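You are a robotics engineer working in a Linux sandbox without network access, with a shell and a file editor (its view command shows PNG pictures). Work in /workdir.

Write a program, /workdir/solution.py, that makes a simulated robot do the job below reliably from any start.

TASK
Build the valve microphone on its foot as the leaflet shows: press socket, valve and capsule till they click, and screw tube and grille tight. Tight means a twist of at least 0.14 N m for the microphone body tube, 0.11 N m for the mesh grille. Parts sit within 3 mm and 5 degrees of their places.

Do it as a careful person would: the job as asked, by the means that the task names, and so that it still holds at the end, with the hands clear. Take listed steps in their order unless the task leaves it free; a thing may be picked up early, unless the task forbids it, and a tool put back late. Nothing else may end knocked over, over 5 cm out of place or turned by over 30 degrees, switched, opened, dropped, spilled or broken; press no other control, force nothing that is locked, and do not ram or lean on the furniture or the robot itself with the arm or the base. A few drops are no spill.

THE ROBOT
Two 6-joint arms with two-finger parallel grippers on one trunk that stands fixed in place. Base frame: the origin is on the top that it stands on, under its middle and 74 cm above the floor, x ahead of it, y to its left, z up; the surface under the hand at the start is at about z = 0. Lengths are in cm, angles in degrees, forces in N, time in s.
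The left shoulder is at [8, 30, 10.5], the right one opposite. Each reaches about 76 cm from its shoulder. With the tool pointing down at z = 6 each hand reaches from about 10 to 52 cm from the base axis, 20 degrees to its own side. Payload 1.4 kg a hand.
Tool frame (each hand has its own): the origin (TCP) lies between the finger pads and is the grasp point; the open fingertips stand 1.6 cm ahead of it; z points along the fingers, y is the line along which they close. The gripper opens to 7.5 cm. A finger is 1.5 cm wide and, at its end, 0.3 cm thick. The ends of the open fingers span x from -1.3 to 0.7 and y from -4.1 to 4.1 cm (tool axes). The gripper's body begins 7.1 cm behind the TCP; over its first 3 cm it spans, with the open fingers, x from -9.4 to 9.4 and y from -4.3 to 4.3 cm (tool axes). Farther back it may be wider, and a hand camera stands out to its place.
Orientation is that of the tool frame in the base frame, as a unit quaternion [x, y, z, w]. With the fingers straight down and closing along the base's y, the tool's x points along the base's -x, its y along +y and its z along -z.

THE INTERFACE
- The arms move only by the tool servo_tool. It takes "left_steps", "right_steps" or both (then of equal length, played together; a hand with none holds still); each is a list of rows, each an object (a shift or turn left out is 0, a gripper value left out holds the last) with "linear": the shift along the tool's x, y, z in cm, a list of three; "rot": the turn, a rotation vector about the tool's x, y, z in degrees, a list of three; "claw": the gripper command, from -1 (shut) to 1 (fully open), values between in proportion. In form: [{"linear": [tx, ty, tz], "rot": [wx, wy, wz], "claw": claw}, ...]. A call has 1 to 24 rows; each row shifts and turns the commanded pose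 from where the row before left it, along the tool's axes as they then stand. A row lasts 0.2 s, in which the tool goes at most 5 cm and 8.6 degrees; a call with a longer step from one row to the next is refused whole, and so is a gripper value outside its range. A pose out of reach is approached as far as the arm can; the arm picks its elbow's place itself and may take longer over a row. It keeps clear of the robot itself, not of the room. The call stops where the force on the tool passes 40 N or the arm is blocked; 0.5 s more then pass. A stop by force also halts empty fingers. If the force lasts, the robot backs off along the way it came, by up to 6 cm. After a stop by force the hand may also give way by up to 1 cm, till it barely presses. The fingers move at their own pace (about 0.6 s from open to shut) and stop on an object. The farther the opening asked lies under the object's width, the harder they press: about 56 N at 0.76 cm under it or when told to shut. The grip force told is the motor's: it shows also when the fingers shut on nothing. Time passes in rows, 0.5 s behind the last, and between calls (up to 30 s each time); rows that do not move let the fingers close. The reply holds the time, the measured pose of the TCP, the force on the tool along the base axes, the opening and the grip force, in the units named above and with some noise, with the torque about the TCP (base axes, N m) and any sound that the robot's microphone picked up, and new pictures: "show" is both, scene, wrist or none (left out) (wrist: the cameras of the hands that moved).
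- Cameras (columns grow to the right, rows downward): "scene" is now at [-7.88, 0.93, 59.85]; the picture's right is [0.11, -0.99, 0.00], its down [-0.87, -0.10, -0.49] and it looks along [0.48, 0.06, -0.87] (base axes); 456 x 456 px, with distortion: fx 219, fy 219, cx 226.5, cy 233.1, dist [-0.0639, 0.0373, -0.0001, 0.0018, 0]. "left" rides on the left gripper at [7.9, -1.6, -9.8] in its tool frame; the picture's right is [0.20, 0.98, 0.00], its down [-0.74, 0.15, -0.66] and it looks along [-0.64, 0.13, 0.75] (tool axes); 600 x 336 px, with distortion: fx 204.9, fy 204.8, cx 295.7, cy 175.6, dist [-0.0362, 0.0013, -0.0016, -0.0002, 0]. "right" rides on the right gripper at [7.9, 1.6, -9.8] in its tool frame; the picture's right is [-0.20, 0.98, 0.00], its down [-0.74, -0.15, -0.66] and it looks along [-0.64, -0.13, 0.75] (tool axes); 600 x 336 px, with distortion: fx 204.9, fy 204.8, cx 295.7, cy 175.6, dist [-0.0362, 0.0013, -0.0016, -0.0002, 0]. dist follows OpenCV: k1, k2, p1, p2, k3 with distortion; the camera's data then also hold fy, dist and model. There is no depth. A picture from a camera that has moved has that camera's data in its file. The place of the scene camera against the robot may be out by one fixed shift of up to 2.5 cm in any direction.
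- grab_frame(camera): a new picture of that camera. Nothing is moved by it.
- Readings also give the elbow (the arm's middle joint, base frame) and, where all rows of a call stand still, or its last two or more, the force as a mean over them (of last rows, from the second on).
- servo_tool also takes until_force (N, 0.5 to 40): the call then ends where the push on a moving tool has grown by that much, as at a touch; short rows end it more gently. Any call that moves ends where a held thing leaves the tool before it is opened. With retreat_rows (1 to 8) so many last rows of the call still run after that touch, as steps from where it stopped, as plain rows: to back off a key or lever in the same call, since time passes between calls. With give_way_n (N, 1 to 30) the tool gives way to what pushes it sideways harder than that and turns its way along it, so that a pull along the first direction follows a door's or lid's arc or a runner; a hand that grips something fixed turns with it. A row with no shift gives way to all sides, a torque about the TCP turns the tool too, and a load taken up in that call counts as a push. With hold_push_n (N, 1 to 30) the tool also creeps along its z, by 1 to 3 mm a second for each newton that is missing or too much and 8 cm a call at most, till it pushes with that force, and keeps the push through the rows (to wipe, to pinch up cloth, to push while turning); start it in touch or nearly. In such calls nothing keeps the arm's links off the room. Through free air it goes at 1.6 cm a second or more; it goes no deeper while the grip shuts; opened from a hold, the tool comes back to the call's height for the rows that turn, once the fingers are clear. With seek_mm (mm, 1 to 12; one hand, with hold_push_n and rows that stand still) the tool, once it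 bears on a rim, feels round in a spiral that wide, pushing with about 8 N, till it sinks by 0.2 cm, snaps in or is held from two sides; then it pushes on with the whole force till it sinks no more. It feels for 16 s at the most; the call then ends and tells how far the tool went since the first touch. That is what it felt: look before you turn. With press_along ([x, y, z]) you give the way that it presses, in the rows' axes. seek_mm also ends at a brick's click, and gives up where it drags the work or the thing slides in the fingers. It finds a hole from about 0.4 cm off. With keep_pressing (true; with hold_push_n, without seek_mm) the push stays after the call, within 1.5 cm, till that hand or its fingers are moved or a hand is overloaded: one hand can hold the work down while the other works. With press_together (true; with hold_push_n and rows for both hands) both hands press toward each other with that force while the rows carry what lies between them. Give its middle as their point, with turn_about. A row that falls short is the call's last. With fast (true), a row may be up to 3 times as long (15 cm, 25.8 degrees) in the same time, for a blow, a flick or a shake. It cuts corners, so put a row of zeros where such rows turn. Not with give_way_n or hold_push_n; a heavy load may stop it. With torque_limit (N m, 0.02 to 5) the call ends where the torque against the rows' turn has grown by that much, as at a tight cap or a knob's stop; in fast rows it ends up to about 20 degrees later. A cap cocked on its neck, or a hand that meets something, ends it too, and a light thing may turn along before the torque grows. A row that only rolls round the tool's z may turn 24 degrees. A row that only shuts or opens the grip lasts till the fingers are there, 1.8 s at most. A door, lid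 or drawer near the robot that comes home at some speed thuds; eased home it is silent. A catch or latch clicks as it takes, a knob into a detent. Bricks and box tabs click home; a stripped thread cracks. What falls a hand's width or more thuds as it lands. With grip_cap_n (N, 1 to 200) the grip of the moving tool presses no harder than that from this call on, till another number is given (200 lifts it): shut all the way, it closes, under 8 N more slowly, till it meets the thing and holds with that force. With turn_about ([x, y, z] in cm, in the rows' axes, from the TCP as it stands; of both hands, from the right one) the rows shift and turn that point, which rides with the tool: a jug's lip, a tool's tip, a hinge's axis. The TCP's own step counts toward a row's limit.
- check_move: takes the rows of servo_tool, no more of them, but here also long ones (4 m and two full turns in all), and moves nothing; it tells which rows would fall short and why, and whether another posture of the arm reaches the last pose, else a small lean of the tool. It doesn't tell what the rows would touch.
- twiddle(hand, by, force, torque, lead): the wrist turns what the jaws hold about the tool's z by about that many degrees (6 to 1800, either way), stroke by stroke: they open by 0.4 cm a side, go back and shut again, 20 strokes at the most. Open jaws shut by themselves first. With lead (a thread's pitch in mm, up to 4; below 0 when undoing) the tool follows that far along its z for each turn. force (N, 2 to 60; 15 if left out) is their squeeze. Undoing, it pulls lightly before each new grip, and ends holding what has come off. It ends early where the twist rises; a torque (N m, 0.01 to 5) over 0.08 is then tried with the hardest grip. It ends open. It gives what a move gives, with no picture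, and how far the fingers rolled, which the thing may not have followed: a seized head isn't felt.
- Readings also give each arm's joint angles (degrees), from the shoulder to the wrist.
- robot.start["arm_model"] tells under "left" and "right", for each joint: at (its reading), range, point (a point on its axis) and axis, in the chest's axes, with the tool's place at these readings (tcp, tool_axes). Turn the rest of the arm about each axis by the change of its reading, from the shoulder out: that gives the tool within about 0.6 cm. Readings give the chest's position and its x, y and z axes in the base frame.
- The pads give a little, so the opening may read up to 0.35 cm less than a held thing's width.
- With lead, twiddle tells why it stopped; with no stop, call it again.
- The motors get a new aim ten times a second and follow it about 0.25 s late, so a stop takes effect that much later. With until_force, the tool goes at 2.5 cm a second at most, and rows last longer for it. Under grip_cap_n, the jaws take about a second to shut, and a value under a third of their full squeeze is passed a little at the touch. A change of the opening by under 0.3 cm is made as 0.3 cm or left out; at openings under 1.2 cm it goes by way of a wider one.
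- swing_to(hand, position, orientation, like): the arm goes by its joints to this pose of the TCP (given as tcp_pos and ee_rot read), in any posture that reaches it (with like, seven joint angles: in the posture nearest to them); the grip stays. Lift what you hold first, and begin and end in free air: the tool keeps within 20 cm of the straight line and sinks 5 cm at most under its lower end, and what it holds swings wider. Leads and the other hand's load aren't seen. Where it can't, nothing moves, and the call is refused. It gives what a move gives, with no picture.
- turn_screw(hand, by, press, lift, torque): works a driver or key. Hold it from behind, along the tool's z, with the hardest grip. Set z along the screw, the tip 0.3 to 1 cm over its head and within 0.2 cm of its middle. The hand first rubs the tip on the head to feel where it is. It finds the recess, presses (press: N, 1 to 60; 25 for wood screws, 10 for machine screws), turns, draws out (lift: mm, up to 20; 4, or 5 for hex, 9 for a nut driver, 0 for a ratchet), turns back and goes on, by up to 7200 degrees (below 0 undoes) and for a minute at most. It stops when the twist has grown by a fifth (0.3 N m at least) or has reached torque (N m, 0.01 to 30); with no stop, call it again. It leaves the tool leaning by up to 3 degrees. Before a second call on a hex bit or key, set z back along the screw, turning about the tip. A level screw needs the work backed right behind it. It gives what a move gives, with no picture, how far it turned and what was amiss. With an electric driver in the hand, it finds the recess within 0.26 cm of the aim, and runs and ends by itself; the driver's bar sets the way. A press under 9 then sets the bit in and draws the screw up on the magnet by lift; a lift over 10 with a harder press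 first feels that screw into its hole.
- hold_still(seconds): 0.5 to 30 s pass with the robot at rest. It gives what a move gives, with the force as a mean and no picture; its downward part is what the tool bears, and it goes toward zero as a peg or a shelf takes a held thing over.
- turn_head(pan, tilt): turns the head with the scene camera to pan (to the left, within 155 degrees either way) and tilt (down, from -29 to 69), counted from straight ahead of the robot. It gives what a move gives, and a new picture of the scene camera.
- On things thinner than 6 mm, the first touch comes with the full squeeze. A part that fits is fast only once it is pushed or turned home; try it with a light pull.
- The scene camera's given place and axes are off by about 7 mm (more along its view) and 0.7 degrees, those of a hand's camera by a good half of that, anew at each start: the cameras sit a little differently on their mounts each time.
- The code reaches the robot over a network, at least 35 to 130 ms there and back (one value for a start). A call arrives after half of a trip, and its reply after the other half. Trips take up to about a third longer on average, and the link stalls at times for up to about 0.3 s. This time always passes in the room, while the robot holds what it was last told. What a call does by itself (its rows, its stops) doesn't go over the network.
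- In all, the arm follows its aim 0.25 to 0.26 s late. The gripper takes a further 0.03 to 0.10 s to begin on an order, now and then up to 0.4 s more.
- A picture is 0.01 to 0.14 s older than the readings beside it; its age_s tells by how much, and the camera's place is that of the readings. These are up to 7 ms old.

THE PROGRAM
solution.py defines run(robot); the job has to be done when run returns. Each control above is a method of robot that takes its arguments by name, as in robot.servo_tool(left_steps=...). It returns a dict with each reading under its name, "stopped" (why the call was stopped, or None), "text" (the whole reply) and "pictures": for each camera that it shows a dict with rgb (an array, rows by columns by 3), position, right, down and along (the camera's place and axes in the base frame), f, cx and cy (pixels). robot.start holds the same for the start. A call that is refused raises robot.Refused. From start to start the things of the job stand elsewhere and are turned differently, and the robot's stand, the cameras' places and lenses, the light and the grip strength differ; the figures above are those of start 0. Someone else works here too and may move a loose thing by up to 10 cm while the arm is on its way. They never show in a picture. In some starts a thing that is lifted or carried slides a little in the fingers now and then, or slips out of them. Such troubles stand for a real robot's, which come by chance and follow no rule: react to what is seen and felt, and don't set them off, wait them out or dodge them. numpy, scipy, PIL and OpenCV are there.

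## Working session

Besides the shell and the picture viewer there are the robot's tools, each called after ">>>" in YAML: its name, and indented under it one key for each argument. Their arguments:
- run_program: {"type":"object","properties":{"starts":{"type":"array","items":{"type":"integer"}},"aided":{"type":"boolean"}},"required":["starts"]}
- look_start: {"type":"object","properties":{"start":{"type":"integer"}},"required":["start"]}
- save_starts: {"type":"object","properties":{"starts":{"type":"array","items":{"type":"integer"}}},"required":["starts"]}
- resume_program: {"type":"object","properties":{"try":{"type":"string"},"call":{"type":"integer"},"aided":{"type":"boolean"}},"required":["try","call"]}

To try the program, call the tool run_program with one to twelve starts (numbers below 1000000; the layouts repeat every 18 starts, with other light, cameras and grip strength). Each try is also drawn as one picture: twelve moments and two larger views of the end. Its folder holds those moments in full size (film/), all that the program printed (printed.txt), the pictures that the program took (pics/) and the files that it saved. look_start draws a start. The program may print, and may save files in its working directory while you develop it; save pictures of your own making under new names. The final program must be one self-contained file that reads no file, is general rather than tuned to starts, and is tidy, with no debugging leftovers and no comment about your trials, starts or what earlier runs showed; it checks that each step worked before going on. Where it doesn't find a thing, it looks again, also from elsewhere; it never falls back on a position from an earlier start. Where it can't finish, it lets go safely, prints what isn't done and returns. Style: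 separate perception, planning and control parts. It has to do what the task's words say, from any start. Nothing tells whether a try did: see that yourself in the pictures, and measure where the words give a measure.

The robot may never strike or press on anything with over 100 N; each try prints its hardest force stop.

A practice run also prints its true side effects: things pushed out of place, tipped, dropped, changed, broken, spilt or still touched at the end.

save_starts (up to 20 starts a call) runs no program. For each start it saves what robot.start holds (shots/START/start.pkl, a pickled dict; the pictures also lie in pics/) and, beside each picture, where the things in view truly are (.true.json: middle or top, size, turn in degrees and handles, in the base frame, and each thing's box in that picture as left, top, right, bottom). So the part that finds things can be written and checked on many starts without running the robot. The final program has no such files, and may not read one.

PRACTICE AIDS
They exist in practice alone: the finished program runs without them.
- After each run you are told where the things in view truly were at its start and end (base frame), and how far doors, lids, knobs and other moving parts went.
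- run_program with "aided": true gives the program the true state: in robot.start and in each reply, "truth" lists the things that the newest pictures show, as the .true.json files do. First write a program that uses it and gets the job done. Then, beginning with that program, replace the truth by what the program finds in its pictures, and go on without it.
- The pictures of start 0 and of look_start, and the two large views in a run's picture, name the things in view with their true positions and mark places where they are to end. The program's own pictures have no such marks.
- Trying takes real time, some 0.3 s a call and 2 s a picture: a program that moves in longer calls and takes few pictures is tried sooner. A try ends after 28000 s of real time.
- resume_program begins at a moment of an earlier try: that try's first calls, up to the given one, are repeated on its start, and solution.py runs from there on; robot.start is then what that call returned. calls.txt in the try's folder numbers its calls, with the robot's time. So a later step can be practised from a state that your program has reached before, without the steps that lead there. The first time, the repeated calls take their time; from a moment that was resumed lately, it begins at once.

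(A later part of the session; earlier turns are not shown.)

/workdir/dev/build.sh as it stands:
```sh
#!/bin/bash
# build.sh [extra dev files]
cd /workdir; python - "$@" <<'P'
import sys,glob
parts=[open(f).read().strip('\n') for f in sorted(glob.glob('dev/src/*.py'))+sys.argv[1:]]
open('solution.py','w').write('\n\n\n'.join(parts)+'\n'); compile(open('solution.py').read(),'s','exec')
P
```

>>> run_program:
  starts: [1015,234,235,236,237,238,240,242]
  aided: true

```text
start 1015: the program ran to its end; ended at 630 s after 312 calls; force stops 0; side effects: none; picture: runs/044_start1015/film.png
truly, at the start (base frame, cm): microphone foot middle [35.4, 3.9, 3.2], turned 95.0 degrees; output transformer middle [31.8, 16.9, 2.5], turned 175.0 degrees; foam pop shield middle [16.2, -10.6, 3.4], turned 23.0 degrees; valve socket middle [30.7, 27.9, 2.0], turned -10.0 degrees; glass valve middle [41.1, 18.0, 2.2], turned 169.0 degrees; microphone body tube middle [40.6, -7.5, 3.5], turned 53.0 degrees; microphone capsule middle [15.5, -1.8, 1.1], turned -96.0 degrees; mesh grille middle [39.0, -19.1, 3.5], turned -114.0 degrees; microphone kit board middle [30.8, 7.9, 0.8], turned -90.0 degrees; yellow kids t-shirt middle [31.2, 52.7, 2.7], its own corners (two of the hem, then the upper outer ends) [[24.3, 54.2, 0.1], [37.8, 63.7, 0.7], [38.8, 50.0, 0.2], [31.0, 51.4, 0.1]], the middle of its top edge [37.4, 49.9, 0.6], 20% lying open; microphone leaflet middle [54.5, 4.1, 13.3], turned -90.0 degrees; stickers stock case middle [73.5, -20.0, 4.0], turned 0.0 degrees
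truly, at the end (base frame, cm): microphone foot middle [35.4, 3.9, 3.2], turned 95.0 degrees; foam pop shield middle [16.2, -10.6, 3.4], turned 23.0 degrees; microphone body tube middle [35.4, 3.9, 10.1], turned 169.0 degrees; microphone capsule middle [15.5, -1.8, 1.1], turned -96.0 degrees; mesh grille middle [39.0, -19.1, 3.5], turned -114.0 degrees; microphone kit board middle [30.8, 7.9, 0.8], turned -90.0 degrees; microphone leaflet middle [54.5, 4.1, 13.3], turned -90.0 degrees; stickers stock case middle [73.5, -20.0, 4.0], turned 0.0 degrees
While fitting the transformer: the transformer is not where it was.
While fitting the transformer: the tube is not where it was.
The socket has clicked home.
The valve has clicked home.
tube take at 3.8 right pitch 128
tube take at 5.5 left pitch 56
tube on [0.03 3.77 0.16]

start 234: the program ran to its end; ended at 535 s after 266 calls; force stops 0; side effects: none; picture: runs/044_start234/film.png
truly, at the start (base frame, cm): microphone foot middle [26.9, 11.1, 3.2], turned -102.0 degrees; output transformer middle [38.9, 31.8, 2.5], turned 127.0 degrees; foam pop shield middle [15.9, -6.4, 3.3], turned -170.0 degrees; valve socket middle [32.8, 25.8, 2.0], turned 16.0 degrees; glass valve middle [39.2, 8.4, 2.2], turned -174.0 degrees; microphone body tube middle [27.0, -8.8, 3.5], turned -179.0 degrees; microphone capsule middle [15.7, 10.0, 1.1], turned 101.0 degrees; mesh grille middle [32.5, -19.2, 3.5], turned 0.0 degrees; microphone kit board middle [30.8, 12.9, 0.8], turned -90.0 degrees; microphone leaflet middle [54.6, 10.8, 13.3], turned -90.0 degrees; yellow kids t-shirt middle [31.2, 57.7, 2.7], its own corners (two of the hem, then the upper outer ends) [[24.3, 59.2, 0.1], [37.8, 68.7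, 0.7], [38.8, 55.0, 0.2], [31.0, 56.4, 0.1]], the middle of its top edge [37.4, 54.9, 0.6], 20% lying open; stickers stock case middle [73.5, -15.0, 4.0], turned 0.0 degrees
truly, at the end (base frame, cm): microphone foot middle [26.9, 11.1, 3.2], turned -102.0 degrees; foam pop shield middle [15.9, -6.4, 3.3], turned -170.0 degrees; microphone body tube middle [26.9, 11.1, 10.1], turned -162.0 degrees; microphone capsule middle [15.7, 10.0, 1.1], turned 101.0 degrees; mesh grille middle [32.5, -19.2, 3.5], turned 0.0 degrees; microphone kit board middle [30.8, 12.9, 0.8], turned -90.0 degrees; microphone leaflet middle [54.6, 10.8, 13.3], turned -90.0 degrees; yellow kids t-shirt middle [31.2, 57.7, 2.7], its own corners (two of the hem, then the upper outer ends) [[24.3, 59.2, 0.1], [37.8, 68.7, 0.7], [38.8, 55.0, 0.2], [31.0, 56.4, 0.1]], the middle of its top edge [37.4, 54.9, 0.6], 20% lying open
The socket has clicked home.
The valve has clicked home.
tube take at 8.4 right pitch -64
tube take at 7.5 right pitch 32
tube on [0.03 3.75 0.34]

start 235: the program ran to its end; ended at 624 s after 300 calls; force stops 0; side effects: none; picture: runs/044_start235/film.png
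truly, at the start (base frame, cm): microphone foot middle [28.3, -1.3, 3.2], turned 90.0 degrees; output transformer middle [27.4, 23.1, 2.5], turned 102.0 degrees; foam pop shield middle [25.3, -14.6, 3.9], turned -90.0 degrees; valve socket middle [37.0, 24.0, 2.0], turned 108.0 degrees; glass valve middle [39.4, 6.1, 2.2], turned 71.0 degrees; microphone body tube middle [39.1, -1.8, 3.5], turned -130.0 degrees; microphone capsule middle [19.6, 10.9, 2.2], turned 46.0 degrees; mesh grille middle [37.5, -23.7, 3.5], turned 177.0 degrees; microphone leaflet middle [53.9, 7.9, 13.3], turned -90.0 degrees; microphone kit board middle [30.8, 7.9, 0.8], turned -90.0 degrees; yellow kids t-shirt middle [31.2, 52.7, 2.7], its own corners (two of the hem, then the upper outer ends) [[24.3, 54.2, 0.1], [37.8, 63.7, 0.7], [38.8, 50.0, 0.2], [31.0, 51.4, 0.1]], the middle of its top edge [37.4, 49.9, 0.6], 20% lying open; stickers stock case middle [73.5, -20.0, 4.0], turned 0.0 degrees
truly, at the end (base frame, cm): microphone foot middle [28.3, -1.3, 3.2], turned 90.0 degrees; foam pop shield middle [25.3, -14.6, 3.9], turned -90.0 degrees; microphone body tube middle [28.3, -1.3, 10.1], turned 141.0 degrees; microphone capsule middle [19.6, 10.9, 2.2], turned 46.0 degrees; mesh grille middle [37.5, -23.7, 3.5], turned 177.0 degrees; microphone kit board middle [30.8, 7.9, 0.8], turned -90.0 degrees; microphone leaflet middle [53.9, 7.9, 13.3], turned -90.0 degrees
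The socket has clicked home.
The valve has clicked home.
tube take at 1.6 right pitch -40
While fitting the tube: the tube is not where it was.
tube take at 1.9 left pitch -72
tube take at 7.3 right pitch -56
tube take at 7.5 left pitch 32
tube on [0.02 3.78 0.81]

start 236: the program ran to its end; ended at 605 s after 320 calls; force stops 0; side effects: none; picture: runs/044_start236/film.png
truly, at the start (base frame, cm): microphone foot middle [25.7, 13.8, 3.2], turned 171.0 degrees; output transformer middle [33.3, 25.9, 2.5], turned -27.0 degrees; foam pop shield middle [12.4, -9.2, 3.3], turned 70.0 degrees; valve socket middle [38.0, 3.5, 2.0], turned -179.0 degrees; glass valve middle [27.0, 31.8, 2.2], turned 90.0 degrees; microphone body tube middle [36.4, 12.7, 3.5], turned 152.0 degrees; microphone capsule middle [20.1, -5.0, 2.2], turned 87.0 degrees; mesh grille middle [27.4, -19.0, 3.5], turned -163.0 degrees; microphone leaflet middle [54.4, 15.6, 13.3], turned -89.0 degrees; microphone kit board middle [29.0, 11.9, 0.8], turned -94.0 degrees; yellow kids t-shirt middle [31.2, 57.7, 2.7], its own corners (two of the hem, then the upper outer ends) [[24.3, 59.2, 0.1], [37.8, 68.7, 0.7], [38.8, 55.0, 0.2], [31.0, 56.4, 0.1]], the middle of its top edge [37.4, 54.9, 0.6], 20% lying open; stickers stock case middle [73.5, -15.0, 4.0], turned 0.0 degrees
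truly, at the end (base frame, cm): microphone foot middle [25.7, 13.8, 3.2], turned 170.0 degrees; foam pop shield middle [12.4, -9.2, 3.3], turned 70.0 degrees; microphone body tube middle [25.7, 13.8, 10.1], turned 140.0 degrees; microphone capsule middle [20.1, -5.0, 2.2], turned 87.0 degrees; mesh grille middle [27.4, -19.0, 3.5], turned -163.0 degrees; microphone kit board middle [29.0, 11.9, 0.8], turned -94.0 degrees; yellow kids t-shirt middle [31.2, 57.7, 2.7], its own corners (two of the hem, then the upper outer ends) [[24.3, 59.2, 0.1], [37.8, 68.7, 0.7], [38.8, 55.0, 0.2], [31.0, 56.4, 0.1]], the middle of its top edge [37.4, 54.9, 0.6], 20% lying open; microphone leaflet middle [54.4, 15.6, 13.3], turned -89.0 degrees
The socket has clicked home.
The valve has clicked home.
tube take at 8.4 right pitch -56
tube take at 7.5 right pitch 40
While fitting the tube: the right arm was stopped in row 9 (right hand): the held thing left the tool; the commanded pose is now the measured one.
tube take at 7.5 right pitch 40
tube on [0.01 3.78 0.25]

start 237: the program ran to its end; ended at 524 s after 253 calls; force stops 0; side effects: none; picture: runs/044_start237/film.png
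truly, at the start (base frame, cm): microphone foot middle [26.0, 12.8, 3.2], turned 162.0 degrees; output transformer middle [40.7, 8.5, 2.5], turned -109.0 degrees; foam pop shield middle [25.9, -11.2, 3.9], turned 165.0 degrees; valve socket middle [25.7, 32.2, 2.0], turned 144.0 degrees; glass valve middle [36.5, 13.8, 2.2], turned -48.0 degrees; microphone body tube middle [32.2, -1.4, 3.5], turned 12.0 degrees; microphone capsule middle [21.9, 1.1, 2.2], turned -112.0 degrees; mesh grille middle [41.5, -16.6, 3.5], turned 39.0 degrees; microphone leaflet middle [53.9, 12.9, 13.3], turned -90.0 degrees; microphone kit board middle [30.8, 12.9, 0.8], turned -90.0 degrees; yellow kids t-shirt middle [31.2, 57.7, 2.7], its own corners (two of the hem, then the upper outer ends) [[24.3, 59.2, 0.1], [37.8, 68.7, 0.7], [38.8, 55.0, 0.2], [31.0, 56.4, 0.1]], the middle of its top edge [37.4, 54.9, 0.6], 20% lying open; stickers stock case middle [73.5, -15.0, 4.0], turned 0.0 degrees
truly, at the end (base frame, cm): microphone foot middle [26.0, 12.8, 3.2], turned 162.0 degrees; foam pop shield middle [25.9, -11.2, 3.9], turned 165.0 degrees; microphone body tube middle [26.0, 12.8, 10.1], turned -130.0 degrees; microphone capsule middle [21.9, 1.1, 2.2], turned -112.0 degrees; mesh grille middle [41.5, -16.6, 3.5], turned 39.0 degrees; microphone kit board middle [30.8, 12.9, 0.8], turned -90.0 degrees; microphone leaflet middle [53.9, 12.9, 13.3], turned -90.0 degrees; yellow kids t-shirt middle [31.2, 57.7, 2.7], its own corners (two of the hem, then the upper outer ends) [[24.3, 59.2, 0.1], [37.8, 68.7, 0.7], [38.8, 55.0, 0.2], [31.0, 56.4, 0.1]], the middle of its top edge [37.4, 54.9, 0.6], 20% lying open
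While fitting the transformer: the tube is not where it was.
The socket has clicked home.
The valve has clicked home.
tube take at 7.6 left pitch 104
tube take at 5.6 right pitch 64
tube on [0.04 3.75 0.09]

start 238: the program ran to its end; ended at 601 s after 300 calls; force stops 0; side effects: none; picture: runs/044_start238/film.png
truly, at the start (base frame, cm): microphone foot middle [30.2, 3.7, 3.2], turned -98.0 degrees; output transformer middle [25.7, 18.5, 2.5], turned -6.0 degrees; foam pop shield middle [11.9, -15.5, 3.6], turned 115.0 degrees; valve socket middle [21.1, 24.6, 2.0], turned -65.0 degrees; glass valve middle [27.7, -6.7, 2.1], turned -85.0 degrees; microphone body tube middle [33.1, 19.8, 3.5], turned 26.0 degrees; microphone capsule middle [11.0, 16.8, 1.1], turned 62.0 degrees; mesh grille middle [18.9, -25.3, 3.5], turned 121.0 degrees; microphone leaflet middle [49.7, 7.9, 13.3], turned -90.0 degrees; microphone kit board middle [25.3, 5.2, 0.8], turned -90.0 degrees; stickers stock case middle [68.5, -20.0, 4.0], turned 0.0 degrees; yellow kids t-shirt middle [26.2, 52.7, 2.7], its own corners (two of the hem, then the upper outer ends) [[19.3, 54.2, 0.1], [32.8, 63.7, 0.7], [33.8, 50.0, 0.2], [26.0, 51.4, 0.1]], the middle of its top edge [32.4, 49.9, 0.6], 20% lying open
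truly, at the end (base frame, cm): microphone foot middle [30.3, 3.7, 3.2], turned -98.0 degrees; foam pop shield middle [11.9, -15.5, 3.6], turned 115.0 degrees; microphone body tube middle [30.3, 3.7, 10.1], turned -46.0 degrees; microphone capsule middle [11.0, 16.8, 1.1], turned 62.0 degrees; mesh grille middle [18.9, -25.3, 3.5], turned 121.0 degrees; microphone kit board middle [25.3, 5.2, 0.8], turned -90.0 degrees; microphone leaflet middle [49.7, 7.9, 13.3], turned -90.0 degrees
The socket has clicked home.
The valve has clicked home.
tube take at 3.2 right pitch -48
tube take at 7.5 left pitch 24
tube on [0.03 3.74 0.54]

start 240: the program ran to its end; ended at 545 s after 266 calls; force stops 0; side effects: none; picture: runs/044_start240/film.png
truly, at the start (base frame, cm): microphone foot middle [30.6, 0.7, 3.2], turned -89.0 degrees; output transformer middle [40.6, 18.7, 2.5], turned -48.0 degrees; foam pop shield middle [15.4, -14.5, 2.8], turned -148.0 degrees; valve socket middle [28.1, 20.1, 2.0], turned -174.0 degrees; glass valve middle [40.7, 4.3, 2.2], turned 26.0 degrees; microphone body tube middle [27.8, -10.6, 3.5], turned -156.0 degrees; microphone capsule middle [20.1, 9.9, 2.2], turned -132.0 degrees; mesh grille middle [39.0, -26.2, 3.5], turned -139.0 degrees; yellow kids t-shirt middle [31.2, 47.7, 2.7], its own corners (two of the hem, then the upper outer ends) [[24.3, 49.2, 0.1], [37.8, 58.7, 0.7], [38.8, 45.0, 0.2], [31.0, 46.4, 0.1]], the middle of its top edge [37.4, 44.9, 0.6], 20% lying open; microphone leaflet middle [53.9, 2.9, 13.3], turned -90.0 degrees; microphone kit board middle [30.6, 0.7, 0.8], turned -89.0 degrees; stickers stock case middle [73.5, -25.0, 4.0], turned 0.0 degrees
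truly, at the end (base frame, cm): microphone foot middle [30.6, 0.7, 3.2], turned -89.0 degrees; foam pop shield middle [15.4, -14.5, 2.8], turned -148.0 degrees; microphone body tube middle [30.6, 0.7, 10.1], turned 123.0 degrees; microphone capsule middle [20.1, 9.9, 2.2], turned -132.0 degrees; mesh grille middle [39.0, -26.2, 3.5], turned -139.0 degrees; microphone kit board middle [30.6, 0.7, 0.8], turned -89.0 degrees; microphone leaflet middle [53.9, 2.9, 13.3], turned -90.0 degrees
While fitting the transformer: the transformer is not where it was.
The socket has clicked home.
The valve has clicked home.
tube take at 7.4 right pitch -72
tube take at 7.5 left pitch 32
tube on [0.03 3.77 0.32]

start 242: the program ran to its end; ended at 538 s after 272 calls; force stops 0; side effects: none; picture: runs/044_start242/film.png
truly, at the start (base frame, cm): microphone foot middle [30.8, 12.9, 3.2], turned -90.0 degrees; output transformer middle [32.6, 23.5, 2.5], turned 1.0 degrees; foam pop shield middle [17.5, 0.5, 3.6], turned 62.0 degrees; valve socket middle [27.9, 33.9, 2.0], turned 92.0 degrees; glass valve middle [41.2, 15.8, 2.1], turned 114.0 degrees; microphone body tube middle [33.8, -5.1, 3.5], turned -167.0 degrees; microphone capsule middle [21.3, -11.3, 2.2], turned 171.0 degrees; mesh grille middle [34.0, -17.3, 3.5], turned -85.0 degrees; microphone leaflet middle [53.9, 12.9, 13.3], turned -90.0 degrees; microphone kit board middle [30.8, 12.9, 0.8], turned -90.0 degrees; yellow kids t-shirt middle [31.2, 57.7, 2.7], its own corners (two of the hem, then the upper outer ends) [[24.3, 59.2, 0.1], [37.8, 68.7, 0.7], [38.8, 55.0, 0.2], [31.0, 56.4, 0.1]], the middle of its top edge [37.4, 54.9, 0.6], 20% lying open; stickers stock case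 middle [73.5, -15.0, 4.0], turned 0.0 degrees
truly, at the end (base frame, cm): microphone foot middle [30.8, 12.9, 3.2], turned -90.0 degrees; foam pop shield middle [17.5, 0.5, 3.6], turned 62.0 degrees; microphone body tube middle [30.8, 12.9, 10.1], turned -160.0 degrees; microphone capsule middle [21.3, -11.3, 2.2], turned 171.0 degrees; mesh grille middle [34.0, -17.3, 3.5], turned -85.0 degrees; microphone kit board middle [30.8, 12.9, 0.8], turned -90.0 degrees; microphone leaflet middle [53.9, 12.9, 13.3], turned -90.0 degrees; stickers stock case middle [73.5, -15.0, 4.0], turned 0.0 degrees
The socket has clicked home.
The valve has clicked home.
tube take at 8.4 right pitch -64
tube take at 7.5 left pitch 24
tube on [0.   3.74 0.28]
```

```bash
cd /workdir; for n in 1015 234 235 236 238; do echo == $n; awk '/> take tube/{f=1} f' runs/044_start$n/steps.txt | awk '/> insert/{exit} 1' | grep "take\|tub\*\|TROUBLE\|CHANGED\|let_go" | sed 's/foo [^ ]*\( [^ ]*\)*tub\*/tub*/; s/on foot.*//' | cut -c1-190 | head -16; done
```

```text
== 1015
 222  463.6 > take tube
 241  502.3   look 44 r tub* .30/.50|gri .48/.30|soc .87/.63|tra .66/.68 tub err [ 0.03 -0.23 -0.08] tilt 91/91 1s
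 241  502.3 < take  err [ 0.03 -0.23 -0.08] tilt 91/91 
 246  515.0   look 45 r tub* .75/.55 tub err [ 0.08 -0.05 -0.04] tilt 88/88 0s
 251  520.8   look 46 r tub* .85/.50 tub err [ 0.07 -0.05  0.02] tilt 90/90 0s
 252  522.4 > let_go tube
 255  527.1 < let_go  err [-0.05 -0.07 -0.05] tilt 90/90 
 255  527.1 > take tube
 278  569.5   look 52 l tub* .85/.70 tub err [ 0.02 -0.01 -0.01] tilt 90/90 1s
 278  569.5 < take  err [ 0.02 -0.01 -0.01] tilt 90/90 
== 234
 183  373.7 > take tube
 200  414.0   look 41 r tub* .62/.48|foa .97/.79|gri .56/.46|soc .74/.43|tra .50/.56|val -.07/.31 tub err [ 0.18 -0.03  0.06] tilt 89/90 1s
 200  414.0 < take  err [ 0.18 -0.03  0.06] tilt 89/90 
 203  426.6   look 42 r tub* .74/.37|gri .69/.46 tub err [ 0.13  0.02 -0.04] tilt 1/1 1s
 208  432.6   look 43 r tub* .71/.36|gri .71/.45 tub err [ 0.14  0.02 -0.05] tilt 0/0 0s
 212  437.1 > let_go tube
 215  441.8 < let_go  err [ 0.08  0.   -0.07] tilt 0/0 
 215  441.8 > take tube
 232  472.1   look 49 r tub* .61/.55|soc .93/.53|tra .04/.37|val .25/.41 tub err [ 0.04 -0.05 -0.02] tilt 0/1 1s
 232  472.1 < take  err [ 0.04 -0.05 -0.02] tilt 0/1 
== 235
 189  389.9 > take tube
 196  411.9   look 36 r tub .97/.64|cap .68/.46 tub err [ 0.03  0.81 -0.02] tilt 90/90 1s CHANGED tube [-0.05  0.77 -0.02] err [ 0.03  0.81 -0.02] tilt 90/90
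 196  411.9 TROUBLE tube the tube is not where it was
 196  411.9 > take tube
 204  442.1   look 37 l foo .79/.42|tub .75/.43|foa .96/.76|gri .67/.61|soc .85/.52|val .21/.36 tub err [ 0.07  0.04 -0.03] tilt 90/90 1s CHANGED tube [ 0.04 -0.76 -0.01] err [ 0.07  0.04 -0
 204  442.1 TROUBLE tube the tube is not where it was
 204  442.1 > take tube
 226  487.9   look 42 r tub* .77/.49|soc .35/.43|tra .54/.62|val .82/.24 tub err [ 0.09 -0.    0.  ] tilt 90/90 1s
 226  487.9 < take  err [ 0.09 -0.    0.  ] tilt 90/90 
 229  498.6   look 43 r tub* .63/.47|soc .54/.42|val .59/.26 tub err [-0.08  0.06 -0.03] tilt 1/1 0s
 234  504.4   look 44 r tub* .61/.46|soc .84/.44|val .68/.27 tub err [-0.03  0.02 -0.04] tilt 0/1 0s
 238  509.1 > let_go tube
 241  514.7 < let_go  err [-0.02 -0.01 -0.06] tilt 0/0 
 241  514.7 > take tube
 266  561.3   look 50 l tub* .81/.64|soc .78/.57|val .55/.36 tub err [0.01 0.04 0.  ] tilt 0/1 1s
 266  561.3 < take  err [0.01 0.04 0.  ] tilt 0/1 
== 236
 172  354.3 > take tube
 197  398.7   look 41 r tub* .92/.40|soc .56/.51|tra .42/.40|val .08/.28 tub err [ 0.14 -0.06  0.05] tilt 90/89 1s
 197  398.7 < take  err [ 0.14 -0.06  0.05] tilt 90/89 
 202  412.4   look 42 r tub* .44/.36|gri .68/.45 tub err [-0.12  0.02 -0.19] tilt 1/2 0s
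 207  417.8   look 43 r tub* .45/.38|gri .68/.43 tub err [-0.04 -0.03 -0.19] tilt 1/0 0s
 210  421.1 > let_go tube
 213  425.6 < let_go  err [-0.1  -0.04 -0.08] tilt 0/0 
 213  425.6 > take tube
 231  457.4   look 49 r tub* .76/.64|soc .95/.53|tra .20/.24|val .05/.38 tub err [-0.05 -0.03 -0.  ] tilt 0/1 1s
 231  457.4 < take  err [-0.05 -0.03 -0.  ] tilt 0/1 
 232  462.2 TROUBLE tube the right arm was stopped in row 9 (right hand): the held thing left the tool; the commanded pose is now the measured one
 237  473.3 > take tube
 256  503.7   look 55 r tub* .93/.65|soc .88/.54|val .10/.40 tub err [-0.03  0.02 -0.04] tilt 0/1 1s
 256  503.7 < take  err [-0.03  0.02 -0.04] tilt 0/1 
== 238
 216  438.0 > take tube
 237  479.3   look 43 r tub* .94/.58|cap .22/.46 tub err [-0.08  0.17 -0.05] tilt 90/90 1s
 237  479.3 < take  err [-0.08  0.17 -0.05] tilt 90/90 
 243  497.7   look 44 r tub* .55/.60|foa .98/.77|soc .66/.56|val .10/.40 tub err [ 0.13  0.01 -0.13] tilt 1/2 0s
 246  501.3   look 45 r tub* .53/.60|foa .99/.75|soc .62/.57|val .54/.45 tub err [ 0.11 -0.07 -0.02] tilt 0/1 0s
 247  502.9 > let_go tube
 250  507.6 < let_go  err [ 0.11 -0.   -0.11] tilt 0/0 
 250  507.6 > take tube
 270  546.1   look 51 l tub* .74/.58|foa .96/.77|soc .83/.59|val .58/.40 tub err [ 0.15 -0.05 -0.07] tilt 0/0 1s
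 270  546.1 < take  err [ 0.15 -0.05 -0.07] tilt 0/0 
```

```bash
cd /workdir; dev/build.sh; awk 'length>120' solution.py; sed -n '/^    def takes/,/^    def arrival/p' solution.py; cp solution.py dev/old/final_045.py; cp -r dev/src dev/old/src_045; python -c "print([(n,n%18) for n in (1033,1051,1069,1027,1045,1030,1031,1032,1034,1035,1036,1037)])"
```

```text
    def takes(self, part, without=None):
        """The best hold on the part for each hand, pitch and opening, the best first."""
        if part.held:
            return [Hold(0, part, part.bearer, part.local, None, None)]
        holds, lying = [], is_lying(part.T)
        styles = TAKING_STYLES + LYING_STYLES.get(part.name, ()) * lying
        for hand, pitch in itertools.product(self.scene.hands, range(-144, 145, 8)):
            square = levelled(part.T) @ np.linalg.inv(grasp_of(part, pitch, part.T[2, 2]) @ SPINS)
            square = square[level_hold(square, lying)]
            for slack, skew, shift, cost in styles if len(square) else ():
                change = turned_about(pose(shift * part.T[:3, 2]), apply(part.T, Z * part.fit.hold[lying]), Z * skew)
                tools = change @ square
                opening = opening_for(part, slack)
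                scores, postures, _ = self._rated(hand, opening, [part, without], tools, LIFT)
                best = scores.argmax()
                holds.append(Hold(scores[best] - cost, part, hand, inv(tools[best]) @ part.T, opening, postures[best]))
                if scores[best] > -1:
                    break
        return sorted((hold for hold in holds if hold.score > -np.inf), key=lambda hold: -hold.score)

    def arrival(self, part, hand, grasp, goal):
[(1033, 7), (1051, 7), (1069, 7), (1027, 1), (1045, 1), (1030, 4), (1031, 5), (1032, 6), (1034, 8), (1035, 9), (1036, 10), (1037, 11)]
```

>>> run_program:
  starts: [1033,1051,1069,1027,1045,1030,1031,1032,1034,1035,1036,1037]

```text
start 1033: the program ran to its end; ended at 1704 s after 1024 calls; force stops 0; side effects: none; picture: runs/045_start1033/film.png
truly, at the start (base frame, cm): microphone foot middle [35.4, 3.9, 3.2], turned 95.0 degrees; output transformer middle [31.8, 16.9, 2.5], turned 175.0 degrees; foam pop shield middle [16.2, -10.6, 3.4], turned 23.0 degrees; valve socket middle [30.7, 27.9, 2.0], turned -10.0 degrees; glass valve middle [41.1, 18.0, 2.2], turned 169.0 degrees; microphone body tube middle [40.6, -7.5, 3.5], turned 53.0 degrees; microphone capsule middle [15.5, -1.8, 1.1], turned -96.0 degrees; mesh grille middle [39.0, -19.1, 3.5], turned -114.0 degrees; microphone kit board middle [30.8, 7.9, 0.8], turned -90.0 degrees; yellow kids t-shirt middle [31.2, 52.7, 2.7], its own corners (two of the hem, then the upper outer ends) [[24.3, 54.2, 0.1], [37.8, 63.7, 0.7], [38.8, 50.0, 0.2], [31.0, 51.4, 0.1]], the middle of its top edge [37.4, 49.9, 0.6], 20% lying open; microphone leaflet middle [54.5, 4.1, 13.3], turned -90.0 degrees; stickers stock case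 middle [73.5, -20.0, 4.0], turned 0.0 degrees
truly, at the end (base frame, cm): microphone foot middle [35.4, 3.9, 3.2], turned 93.0 degrees; foam pop shield middle [35.5, 3.8, 17.6], turned 95.0 degrees; microphone body tube middle [35.4, 3.9, 9.5], turned -89.0 degrees; mesh grille middle [35.4, 3.9, 16.2], turned -107.0 degrees; yellow kids t-shirt middle [31.2, 52.7, 2.7], its own corners (two of the hem, then the upper outer ends) [[24.3, 54.2, 0.1], [37.8, 63.7, 0.7], [38.8, 50.0, 0.2], [31.0, 51.4, 0.1]], the middle of its top edge [37.4, 49.9, 0.6], 20% lying open
The socket has clicked home.
While fitting the valve: the valve is not where it was.
The valve has clicked home.
The tube is tight: the torque has risen by 0.26 N m after 3.0 turns.
The capsule has clicked home.
The grille is tight: the torque has risen by 0.41 N m after 3.1 turns.
The microphone is built.

start 1051: the program ran to its end; ended at 1532 s after 945 calls; force stops 0; side effects: none; picture: runs/045_start1051/film.png
truly, at the start (base frame, cm): microphone foot middle [35.4, 3.9, 3.2], turned 95.0 degrees; output transformer middle [31.8, 16.9, 2.5], turned 175.0 degrees; foam pop shield middle [16.2, -10.6, 3.4], turned 23.0 degrees; valve socket middle [30.7, 27.9, 2.0], turned -10.0 degrees; glass valve middle [41.1, 18.0, 2.2], turned 169.0 degrees; microphone body tube middle [40.6, -7.5, 3.5], turned 53.0 degrees; microphone capsule middle [15.5, -1.8, 1.1], turned -96.0 degrees; mesh grille middle [39.0, -19.1, 3.5], turned -114.0 degrees; microphone kit board middle [30.8, 7.9, 0.8], turned -90.0 degrees; yellow kids t-shirt middle [31.2, 52.7, 2.7], its own corners (two of the hem, then the upper outer ends) [[24.3, 54.2, 0.1], [37.8, 63.7, 0.7], [38.8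, 50.0, 0.2], [31.0, 51.4, 0.1]], the middle of its top edge [37.4, 49.9, 0.6], 20% lying open; microphone leaflet middle [54.5, 4.1, 13.3], turned -90.0 degrees; stickers stock case middle [73.5, -20.0, 4.0], turned 0.0 degrees
truly, at the end (base frame, cm): microphone foot middle [35.5, 4.0, 3.2], turned 93.0 degrees; foam pop shield middle [35.4, 4.0, 17.6], turned -72.0 degrees; microphone body tube middle [35.5, 4.0, 9.5], turned -156.0 degrees; mesh grille middle [35.5, 4.0, 16.2], turned -65.0 degrees; yellow kids t-shirt middle [31.2, 52.7, 2.7], its own corners (two of the hem, then the upper outer ends) [[24.3, 54.2, 0.1], [37.8, 63.7, 0.7], [38.8, 50.0, 0.2], [31.0, 51.4, 0.1]], the middle of its top edge [37.4, 49.9, 0.6], 20% lying open
The socket has clicked home.
The valve has clicked home.
The tube is tight: the torque has risen by 0.33 N m after 3.1 turns.
While fitting the capsule: the foam is not where it was.
The capsule has clicked home.
The grille is tight: the torque has risen by 0.30 N m after 3.0 turns.
While fitting the foam: the foam has not gone in.
The microphone is built.

start 1069: the program ran to its end; ended at 1587 s after 969 calls; force stops 0; side effects: none; picture: runs/045_start1069/film.png
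truly, at the start (base frame, cm): microphone foot middle [35.4, 3.9, 3.2], turned 95.0 degrees; output transformer middle [31.8, 16.9, 2.5], turned 175.0 degrees; foam pop shield middle [16.2, -10.6, 3.4], turned 23.0 degrees; valve socket middle [30.7, 27.9, 2.0], turned -10.0 degrees; glass valve middle [41.1, 18.0, 2.2], turned 169.0 degrees; microphone body tube middle [40.6, -7.5, 3.5], turned 53.0 degrees; microphone capsule middle [15.5, -1.8, 1.1], turned -96.0 degrees; mesh grille middle [39.0, -19.1, 3.5], turned -114.0 degrees; microphone kit board middle [30.8, 7.9, 0.8], turned -90.0 degrees; yellow kids t-shirt middle [31.2, 52.7, 2.7], its own corners (two of the hem, then the upper outer ends) [[24.3, 54.2, 0.1], [37.8, 63.7, 0.7], [38.8, 50.0, 0.2], [31.0, 51.4, 0.1]], the middle of its top edge [37.4, 49.9, 0.6], 20% lying open; microphone leaflet middle [54.5, 4.1, 13.3], turned -90.0 degrees; stickers stock case middle [73.5, -20.0, 4.0], turned 0.0 degrees
truly, at the end (base frame, cm): microphone foot middle [35.4, 3.9, 3.2], turned 93.0 degrees; foam pop shield middle [35.4, 3.9, 17.6], turned 83.0 degrees; microphone body tube middle [35.4, 3.9, 9.5], turned -161.0 degrees; mesh grille middle [35.4, 3.9, 16.2], turned -151.0 degrees; yellow kids t-shirt middle [31.2, 52.7, 2.7], its own corners (two of the hem, then the upper outer ends) [[24.3, 54.2, 0.1], [37.8, 63.7, 0.7], [38.8, 50.0, 0.2], [31.0, 51.4, 0.1]], the middle of its top edge [37.4, 49.9, 0.6], 20% lying open
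The socket has clicked home.
The valve has clicked home.
The tube is tight: the torque has risen by 0.43 N m after 3.1 turns.
The capsule has clicked home.
The grille is tight: the torque has risen by 0.25 N m after 3.2 turns.
The microphone is built.

start 1027: the program ran to its end; ended at 1834 s after 1094 calls; force stops 0; side effects: none; picture: runs/045_start1027/film.png
truly, at the start (base frame, cm): microphone foot middle [28.3, -1.3, 3.2], turned 90.0 degrees; output transformer middle [27.4, 23.1, 2.5], turned 102.0 degrees; foam pop shield middle [25.3, -14.6, 3.9], turned -90.0 degrees; valve socket middle [37.0, 24.0, 2.0], turned 108.0 degrees; glass valve middle [39.4, 6.1, 2.2], turned 71.0 degrees; microphone body tube middle [39.1, -1.8, 3.5], turned -130.0 degrees; microphone capsule middle [19.6, 10.9, 2.2], turned 46.0 degrees; mesh grille middle [37.5, -23.7, 3.5], turned 177.0 degrees; microphone leaflet middle [53.9, 7.9, 13.3], turned -90.0 degrees; microphone kit board middle [30.8, 7.9, 0.8], turned -90.0 degrees; yellow kids t-shirt middle [31.2, 52.7, 2.7], its own corners (two of the hem, then the upper outer ends) [[24.3, 54.2, 0.1], [37.8, 63.7, 0.7], [38.8, 50.0, 0.2], [31.0, 51.4, 0.1]], the middle of its top edge [37.4, 49.9, 0.6], 20% lying open; stickers stock case middle [73.5, -20.0, 4.0], turned 0.0 degrees
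truly, at the end (base frame, cm): microphone foot middle [28.4, -1.3, 3.2], turned 89.0 degrees; foam pop shield middle [28.3, -1.2, 17.6], turned -75.0 degrees; microphone body tube middle [28.4, -1.3, 9.5], turned 117.0 degrees; mesh grille middle [28.4, -1.3, 16.2], turned -145.0 degrees; yellow kids t-shirt middle [31.2, 52.7, 2.7], its own corners (two of the hem, then the upper outer ends) [[24.3, 54.2, 0.1], [37.8, 63.7, 0.7], [38.8, 50.0, 0.2], [31.0, 51.4, 0.1]], the middle of its top edge [37.4, 49.9, 0.6], 20% lying open; microphone kit board middle [30.8, 7.9, 0.8], turned -90.0 degrees
The socket has clicked home.
While fitting the valve: the tube is not where it was.
While fitting the valve: the valve is not where it was.
While fitting the valve: there is no room to get at the valve.
The valve has clicked home.
The tube is tight: the torque has risen by 0.47 N m after 3.0 turns.
The capsule has clicked home.
The grille is tight: the torque has risen by 0.46 N m after 3.1 turns.
The microphone is built.

start 1045: the program ran to its end; ended at 1675 s after 989 calls; force stops 0; side effects: none; picture: runs/045_start1045/film.png
truly, at the start (base frame, cm): microphone foot middle [28.3, -1.3, 3.2], turned 90.0 degrees; output transformer middle [27.4, 23.1, 2.5], turned 102.0 degrees; foam pop shield middle [25.3, -14.6, 3.9], turned -90.0 degrees; valve socket middle [37.0, 24.0, 2.0], turned 108.0 degrees; glass valve middle [39.4, 6.1, 2.2], turned 71.0 degrees; microphone body tube middle [39.1, -1.8, 3.5], turned -130.0 degrees; microphone capsule middle [19.6, 10.9, 2.2], turned 46.0 degrees; mesh grille middle [37.5, -23.7, 3.5], turned 177.0 degrees; microphone leaflet middle [53.9, 7.9, 13.3], turned -90.0 degrees; microphone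 kit board middle [30.8, 7.9, 0.8], turned -90.0 degrees; yellow kids t-shirt middle [31.2, 52.7, 2.7], its own corners (two of the hem, then the upper outer ends) [[24.3, 54.2, 0.1], [37.8, 63.7, 0.7], [38.8, 50.0, 0.2], [31.0, 51.4, 0.1]], the middle of its top edge [37.4, 49.9, 0.6], 20% lying open; stickers stock case middle [73.5, -20.0, 4.0], turned 0.0 degrees
truly, at the end (base frame, cm): microphone foot middle [28.3, -1.3, 3.2], turned 89.0 degrees; foam pop shield middle [28.4, -1.4, 17.6], turned -79.0 degrees; microphone body tube middle [28.3, -1.3, 9.5], turned 145.0 degrees; mesh grille middle [28.3, -1.3, 16.2], turned -145.0 degrees; yellow kids t-shirt middle [31.2, 52.7, 2.7], its own corners (two of the hem, then the upper outer ends) [[24.3, 54.2, 0.1], [37.8, 63.7, 0.7], [38.8, 50.0, 0.2], [31.0, 51.4, 0.1]], the middle of its top edge [37.4, 49.9, 0.6], 20% lying open; microphone kit board middle [30.8, 7.9, 0.8], turned -90.0 degrees
While fitting the socket: no hand can take it to its place.
While fitting the socket: the socket is not where it was.
The socket has clicked home.
The valve has clicked home.
The tube is tight: the torque has risen by 0.35 N m after 3.1 turns.
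The capsule has clicked home.
The grille is tight: the torque has risen by 0.35 N m after 3.1 turns.
The microphone is built.

start 1030: the program ran to its end; ended at 1633 s after 955 calls; force stops 0; side effects: none; picture: runs/045_start1030/film.png
truly, at the start (base frame, cm): microphone foot middle [30.2, 3.7, 3.2], turned -98.0 degrees; output transformer middle [25.7, 18.5, 2.5], turned -6.0 degrees; foam pop shield middle [11.9, -15.5, 3.6], turned 115.0 degrees; valve socket middle [21.1, 24.6, 2.0], turned -65.0 degrees; glass valve middle [27.7, -6.7, 2.1], turned -85.0 degrees; microphone body tube middle [33.1, 19.8, 3.5], turned 26.0 degrees; microphone capsule middle [11.0, 16.8, 1.1], turned 62.0 degrees; mesh grille middle [18.9, -25.3, 3.5], turned 121.0 degrees; microphone leaflet middle [49.8, 7.8, 13.3], turned -90.0 degrees; microphone kit board middle [25.3, 5.2, 0.8], turned -90.0 degrees; stickers stock case middle [68.5, -20.0, 4.0], turned 0.0 degrees; yellow kids t-shirt middle [26.2, 52.7, 2.7], its own corners (two of the hem, then the upper outer ends) [[19.3, 54.2, 0.1], [32.8, 63.7, 0.7], [33.8, 50.0, 0.2], [26.0, 51.4, 0.1]], the middle of its top edge [32.4, 49.9, 0.6], 20% lying open
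truly, at the end (base frame, cm): microphone foot middle [30.3, 3.6, 3.2], turned -100.0 degrees; foam pop shield middle [30.4, 3.6, 17.6], turned -112.0 degrees; microphone body tube middle [30.3, 3.6, 9.5], turned -59.0 degrees; mesh grille middle [30.3, 3.6, 16.2], turned -129.0 degrees; yellow kids t-shirt middle [26.2, 52.7, 2.7], its own corners (two of the hem, then the upper outer ends) [[19.3, 54.2, 0.1], [32.8, 63.7, 0.7], [33.8, 50.0, 0.2], [26.0, 51.4, 0.1]], the middle of its top edge [32.4, 49.9, 0.6], 20% lying open; microphone leaflet middle [49.8, 7.8, 13.3], turned -90.0 degrees; microphone kit board middle [25.3, 5.2, 0.8], turned -90.0 degrees
The socket has clicked home.
The valve has clicked home.
The tube is tight: the torque has risen by 0.34 N m after 3.1 turns.
The capsule has clicked home.
The grille is tight: the torque has risen by 0.41 N m after 3.0 turns.
The microphone is built.

start 1031: the program ran to its end; ended at 1472 s after 896 calls; force stops 0; side effects: none; picture: runs/045_start1031/film.png
truly, at the start (base frame, cm): microphone foot middle [31.6, 10.2, 3.2], turned -14.0 degrees; output transformer middle [38.0, 28.3, 2.5], turned -95.0 degrees; foam pop shield middle [17.1, 17.3, 3.5], turned -40.0 degrees; valve socket middle [31.9, 29.4, 2.0], turned 47.0 degrees; glass valve middle [41.5, -2.0, 2.2], turned 64.0 degrees; microphone body tube middle [36.3, -5.1, 6.3], turned -90.0 degrees; microphone capsule middle [16.7, -2.9, 1.4], turned 70.0 degrees; mesh grille middle [37.7, -21.5, 3.5], turned 162.0 degrees; microphone leaflet middle [53.9, 7.9, 13.3], turned -90.0 degrees; microphone kit board middle [30.8, 7.9, 0.8], turned -90.0 degrees; yellow kids t-shirt middle [31.2, 52.7, 2.7],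 its own corners (two of the hem, then the upper outer ends) [[24.3, 54.2, 0.1], [37.8, 63.7, 0.7], [38.8, 50.0, 0.2], [31.0, 51.4, 0.1]], the middle of its top edge [37.4, 49.9, 0.6], 20% lying open; stickers stock case middle [73.5, -20.0, 4.0], turned 0.0 degrees
truly, at the end (base frame, cm): microphone foot middle [31.8, 10.1, 3.2], turned -18.0 degrees; foam pop shield middle [31.8, 10.2, 17.6], turned -87.0 degrees; microphone body tube middle [31.8, 10.1, 9.5], turned -82.0 degrees; mesh grille middle [31.8, 10.1, 16.2], turned -107.0 degrees; yellow kids t-shirt middle [31.2, 52.7, 2.7], its own corners (two of the hem, then the upper outer ends) [[24.3, 54.2, 0.1], [37.8, 63.7, 0.7], [38.8, 50.0, 0.2], [31.0, 51.4, 0.1]], the middle of its top edge [37.4, 49.9, 0.6], 20% lying open; microphone kit board middle [30.8, 7.9, 0.8], turned -90.0 degrees
The socket has clicked home.
The valve has clicked home.
The tube is tight: the torque has risen by 0.55 N m after 3.1 turns.
The capsule has clicked home.
The grille is tight: the torque has risen by 0.45 N m after 3.0 turns.
The microphone is built.

start 1032: the program ran to its end; ended at 1608 s after 954 calls; force stops 0; side effects: none; picture: runs/045_start1032/film.png
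truly, at the start (base frame, cm): microphone foot middle [30.6, 0.7, 3.2], turned -89.0 degrees; output transformer middle [40.6, 18.7, 2.5], turned -48.0 degrees; foam pop shield middle [15.4, -14.5, 2.8], turned -148.0 degrees; valve socket middle [28.1, 20.1, 2.0], turned -174.0 degrees; glass valve middle [40.7, 4.3, 2.2], turned 26.0 degrees; microphone body tube middle [27.8, -10.6, 3.5], turned -156.0 degrees; microphone capsule middle [20.1, 9.9, 2.2], turned -132.0 degrees; mesh grille middle [39.0, -26.2, 3.5], turned -139.0 degrees; yellow kids t-shirt middle [31.2, 47.7, 2.7], its own corners (two of the hem, then the upper outer ends) [[24.3, 49.2, 0.1], [37.8, 58.7, 0.7], [38.8, 45.0, 0.2], [31.0, 46.4, 0.1]], the middle of its top edge [37.4, 44.9, 0.6], 20% lying open; microphone leaflet middle [53.9, 2.9, 13.3], turned -90.0 degrees; microphone kit board middle [30.6, 0.7, 0.8], turned -89.0 degrees; stickers stock case middle [73.5, -25.0, 4.0], turned 0.0 degrees
truly, at the end (base frame, cm): microphone foot middle [30.6, 0.8, 3.2], turned -90.0 degrees; foam pop shield middle [30.6, 0.7, 17.6], turned -107.0 degrees; microphone body tube middle [30.6, 0.8, 9.5], turned -151.0 degrees; mesh grille middle [30.6, 0.8, 16.2], turned -98.0 degrees; yellow kids t-shirt middle [31.2, 47.7, 2.7], its own corners (two of the hem, then the upper outer ends) [[24.3, 49.2, 0.1], [37.8, 58.7, 0.7], [38.8, 45.0, 0.2], [31.0, 46.4, 0.1]], the middle of its top edge [37.4, 44.9, 0.6], 20% lying open
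The socket has clicked home.
While fitting the valve: the valve is not where it was.
While fitting the valve: no hand can take it to its place.
The valve has clicked home.
The tube is tight: the torque has risen by 0.40 N m after 3.0 turns.
The capsule has clicked home.
The grille is tight: the torque has risen by 0.36 N m after 3.1 turns.
The microphone is built.

start 1034: the program ran to its end; ended at 1431 s after 896 calls; force stops 0; side effects: none; picture: runs/045_start1034/film.png
truly, at the start (base frame, cm): microphone foot middle [30.8, 12.9, 3.2], turned -90.0 degrees; output transformer middle [32.6, 23.5, 2.5], turned 1.0 degrees; foam pop shield middle [17.5, 0.5, 3.6], turned 62.0 degrees; valve socket middle [27.9, 33.9, 2.0], turned 92.0 degrees; glass valve middle [41.2, 15.8, 2.1], turned 114.0 degrees; microphone body tube middle [33.8, -5.1, 3.5], turned -167.0 degrees; microphone capsule middle [21.3, -11.3, 2.2], turned 171.0 degrees; mesh grille middle [34.0, -17.3, 3.5], turned -85.0 degrees; microphone leaflet middle [53.9, 12.9, 13.3], turned -90.0 degrees; microphone kit board middle [30.8, 12.9, 0.8], turned -90.0 degrees; yellow kids t-shirt middle [31.2, 57.7, 2.7], its own corners (two of the hem, then the upper outer ends) [[24.3, 59.2, 0.1], [37.8, 68.7, 0.7], [38.8, 55.0, 0.2], [31.0, 56.4, 0.1]], the middle of its top edge [37.4, 54.9, 0.6], 20% lying open; stickers stock case middle [73.5, -15.0, 4.0], turned 0.0 degrees
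truly, at the end (base frame, cm): microphone foot middle [30.8, 12.8, 3.2], turned -92.0 degrees; foam pop shield middle [30.7, 12.8, 17.6], turned -19.0 degrees; microphone body tube middle [30.8, 12.8, 9.5], turned -64.0 degrees; mesh grille middle [30.8, 12.8, 16.2], turned -55.0 degrees; yellow kids t-shirt middle [31.2, 57.7, 2.7], its own corners (two of the hem, then the upper outer ends) [[24.3, 59.2, 0.1], [37.8, 68.7, 0.7], [38.8, 55.0, 0.2], [31.0, 56.4, 0.1]], the middle of its top edge [37.4, 54.9, 0.6], 20% lying open; microphone kit board middle [30.8, 12.9, 0.8], turned -90.0 degrees; microphone leaflet middle [53.9, 12.9, 13.3], turned -90.0 degrees
The socket has clicked home.
The valve has clicked home.
The tube is tight: the torque has risen by 0.53 N m after 3.1 turns.
The capsule has clicked home.
The grille is tight: the torque has risen by 0.40 N m after 3.1 turns.
The microphone is built.

start 1035: the program ran to its end; ended at 1540 s after 889 calls; force stops 0; side effects: none; picture: runs/045_start1035/film.png
truly, at the start (base frame, cm): microphone foot middle [29.6, 10.0, 3.2], turned 68.0 degrees; output transformer middle [29.0, 25.4, 2.5], turned -82.0 degrees; foam pop shield middle [15.4, -15.3, 2.8], turned -39.0 degrees; valve socket middle [40.7, 27.4, 2.0], turned 83.0 degrees; glass valve middle [25.8, 20.9, 3.7], turned -90.0 degrees; microphone body tube middle [32.5, -4.6, 3.5], turned 100.0 degrees; microphone capsule middle [19.7, -5.6, 2.2], turned 28.0 degrees; mesh grille middle [35.9, -18.8, 3.5], turned 28.0 degrees; microphone leaflet middle [53.9, 7.9, 13.3], turned -90.0 degrees; microphone kit board middle [30.8, 7.9, 0.8], turned -90.0 degrees; yellow kids t-shirt middle [31.2, 52.7, 2.7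], its own corners (two of the hem, then the upper outer ends) [[24.3, 54.2, 0.1], [37.8, 63.7, 0.7], [38.8, 50.0, 0.2], [31.0, 51.4, 0.1]], the middle of its top edge [37.4, 49.9, 0.6], 20% lying open; stickers stock case middle [73.5, -20.0, 4.0], turned 0.0 degrees
truly, at the end (base frame, cm): microphone foot middle [29.6, 10.0, 3.2], turned 66.0 degrees; foam pop shield middle [29.7, 10.0, 17.6], turned -10.0 degrees; microphone body tube middle [29.6, 10.0, 9.5], turned 122.0 degrees; mesh grille middle [29.6, 10.0, 16.2], turned 7.0 degrees; yellow kids t-shirt middle [31.2, 52.7, 2.7], its own corners (two of the hem, then the upper outer ends) [[24.3, 54.2, 0.1], [37.8, 63.7, 0.7], [38.8, 50.0, 0.2], [31.0, 51.4, 0.1]], the middle of its top edge [37.4, 49.9, 0.6], 20% lying open; microphone kit board middle [30.8, 7.9, 0.8], turned -90.0 degrees
While fitting the transformer: the tube is not where it was.
The socket has clicked home.
The valve has clicked home.
The tube is tight: the torque has risen by 0.30 N m after 3.1 turns.
The capsule has clicked home.
The grille is tight: the torque has risen by 0.49 N m after 3.0 turns.
The microphone is built.

start 1036: the program ran to its end; ended at 1600 s after 922 calls; force stops 0; side effects: none; picture: runs/045_start1036/film.png
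truly, at the start (base frame, cm): microphone foot middle [28.8, 13.8, 3.2], turned -136.0 degrees; output transformer middle [36.1, 32.6, 2.5], turned -161.0 degrees; foam pop shield middle [15.0, 13.6, 3.9], turned 21.0 degrees; valve socket middle [20.9, 32.9, 2.0], turned 131.0 degrees; glass valve middle [26.6, 31.3, 2.2], turned -124.0 degrees; microphone body tube middle [31.3, -0.1, 6.3], turned -90.0 degrees; microphone capsule middle [20.5, -6.7, 2.2], turned -91.0 degrees; mesh grille middle [35.1, -16.6, 3.5], turned 72.0 degrees; microphone leaflet middle [49.2, 11.4, 13.3], turned -89.0 degrees; microphone kit board middle [25.8, 12.9, 0.8], turned -90.0 degrees; stickers stock case middle [68.5, -15.0, 4.0], turned 0.0 degrees; yellow kids t-shirt middle [26.2, 57.7, 2.7], its own corners (two of the hem, then the upper outer ends) [[19.3, 59.2, 0.1], [32.8, 68.7, 0.7], [33.8, 55.0, 0.2], [26.0, 56.4, 0.1]], the middle of its top edge [32.4, 54.9, 0.6], 20% lying open
truly, at the end (base frame, cm): microphone foot middle [28.8, 13.9, 3.2], turned -138.0 degrees; foam pop shield middle [28.8, 13.8, 17.6], turned -3.0 degrees; microphone body tube middle [28.8, 13.9, 9.5], turned -69.0 degrees; mesh grille middle [28.8, 13.9, 16.2], turned 61.0 degrees; yellow kids t-shirt middle [26.2, 57.7, 2.7], its own corners (two of the hem, then the upper outer ends) [[19.3, 59.2, 0.1], [32.8, 68.7, 0.7], [33.8, 55.0, 0.2], [26.0, 56.4, 0.1]], the middle of its top edge [32.4, 54.9, 0.6], 20% lying open; microphone kit board middle [25.8, 12.9, 0.8], turned -90.0 degrees; microphone leaflet middle [49.2, 11.4, 13.3], turned -89.0 degrees
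The socket has clicked home.
The valve has clicked home.
The tube is tight: the torque has risen by 0.36 N m after 3.1 turns.
While fitting the capsule: the capsule is not where it was.
The capsule has clicked home.
The grille is tight: the torque has risen by 0.39 N m after 3.1 turns.
While fitting the foam: the foam has not gone in.
The microphone is built.

start 1037: the program ran to its end; ended at 1559 s after 910 calls; force stops 0; side effects: none; picture: runs/045_start1037/film.png
truly, at the start (base frame, cm): microphone foot middle [28.3, 7.2, 3.2], turned 12.0 degrees; output transformer middle [40.0, 23.2, 2.5], turned -167.0 degrees; foam pop shield middle [15.4, -21.3, 3.3], turned 66.0 degrees; valve socket middle [32.3, 18.0, 2.0], turned 115.0 degrees; glass valve middle [26.8, 23.2, 2.2], turned 135.0 degrees; microphone body tube middle [35.5, -12.4, 3.5], turned 32.0 degrees; microphone capsule middle [16.9, -0.8, 1.5], turned -174.0 degrees; mesh grille middle [32.5, -25.2, 3.5], turned -69.0 degrees; yellow kids t-shirt middle [31.2, 47.7, 2.7], its own corners (two of the hem, then the upper outer ends) [[24.3, 49.2, 0.1], [37.8, 58.7, 0.7], [38.8, 45.0, 0.2], [31.0, 46.4, 0.1]], the middle of its top edge [37.4, 44.9, 0.6], 20% lying open; microphone leaflet middle [54.8, 5.2, 13.3], turned -90.0 degrees; microphone kit board middle [30.8, 2.9, 0.8], turned -90.0 degrees; stickers stock case middle [73.5, -25.0, 4.0], turned 0.0 degrees
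truly, at the end (base frame, cm): microphone foot middle [28.4, 7.3, 3.2], turned 10.0 degrees; foam pop shield middle [28.4, 7.3, 17.6], turned 129.0 degrees; microphone body tube middle [28.4, 7.3, 9.5], turned 33.0 degrees; mesh grille middle [28.4, 7.3, 16.2], turned -90.0 degrees; yellow kids t-shirt middle [31.2, 47.7, 2.7], its own corners (two of the hem, then the upper outer ends) [[24.3, 49.2, 0.1], [37.8, 58.7, 0.7], [38.8, 45.0, 0.2], [31.0, 46.4, 0.1]], the middle of its top edge [37.4, 44.9, 0.6], 20% lying open
While fitting the transformer: the transformer is not where it was.
The socket has clicked home.
The valve has clicked home.
The tube is tight: the torque has risen by 0.42 N m after 3.1 turns.
The capsule has clicked home.
The grille is tight: the torque has risen by 0.60 N m after 3.0 turns.
The microphone is built.
```

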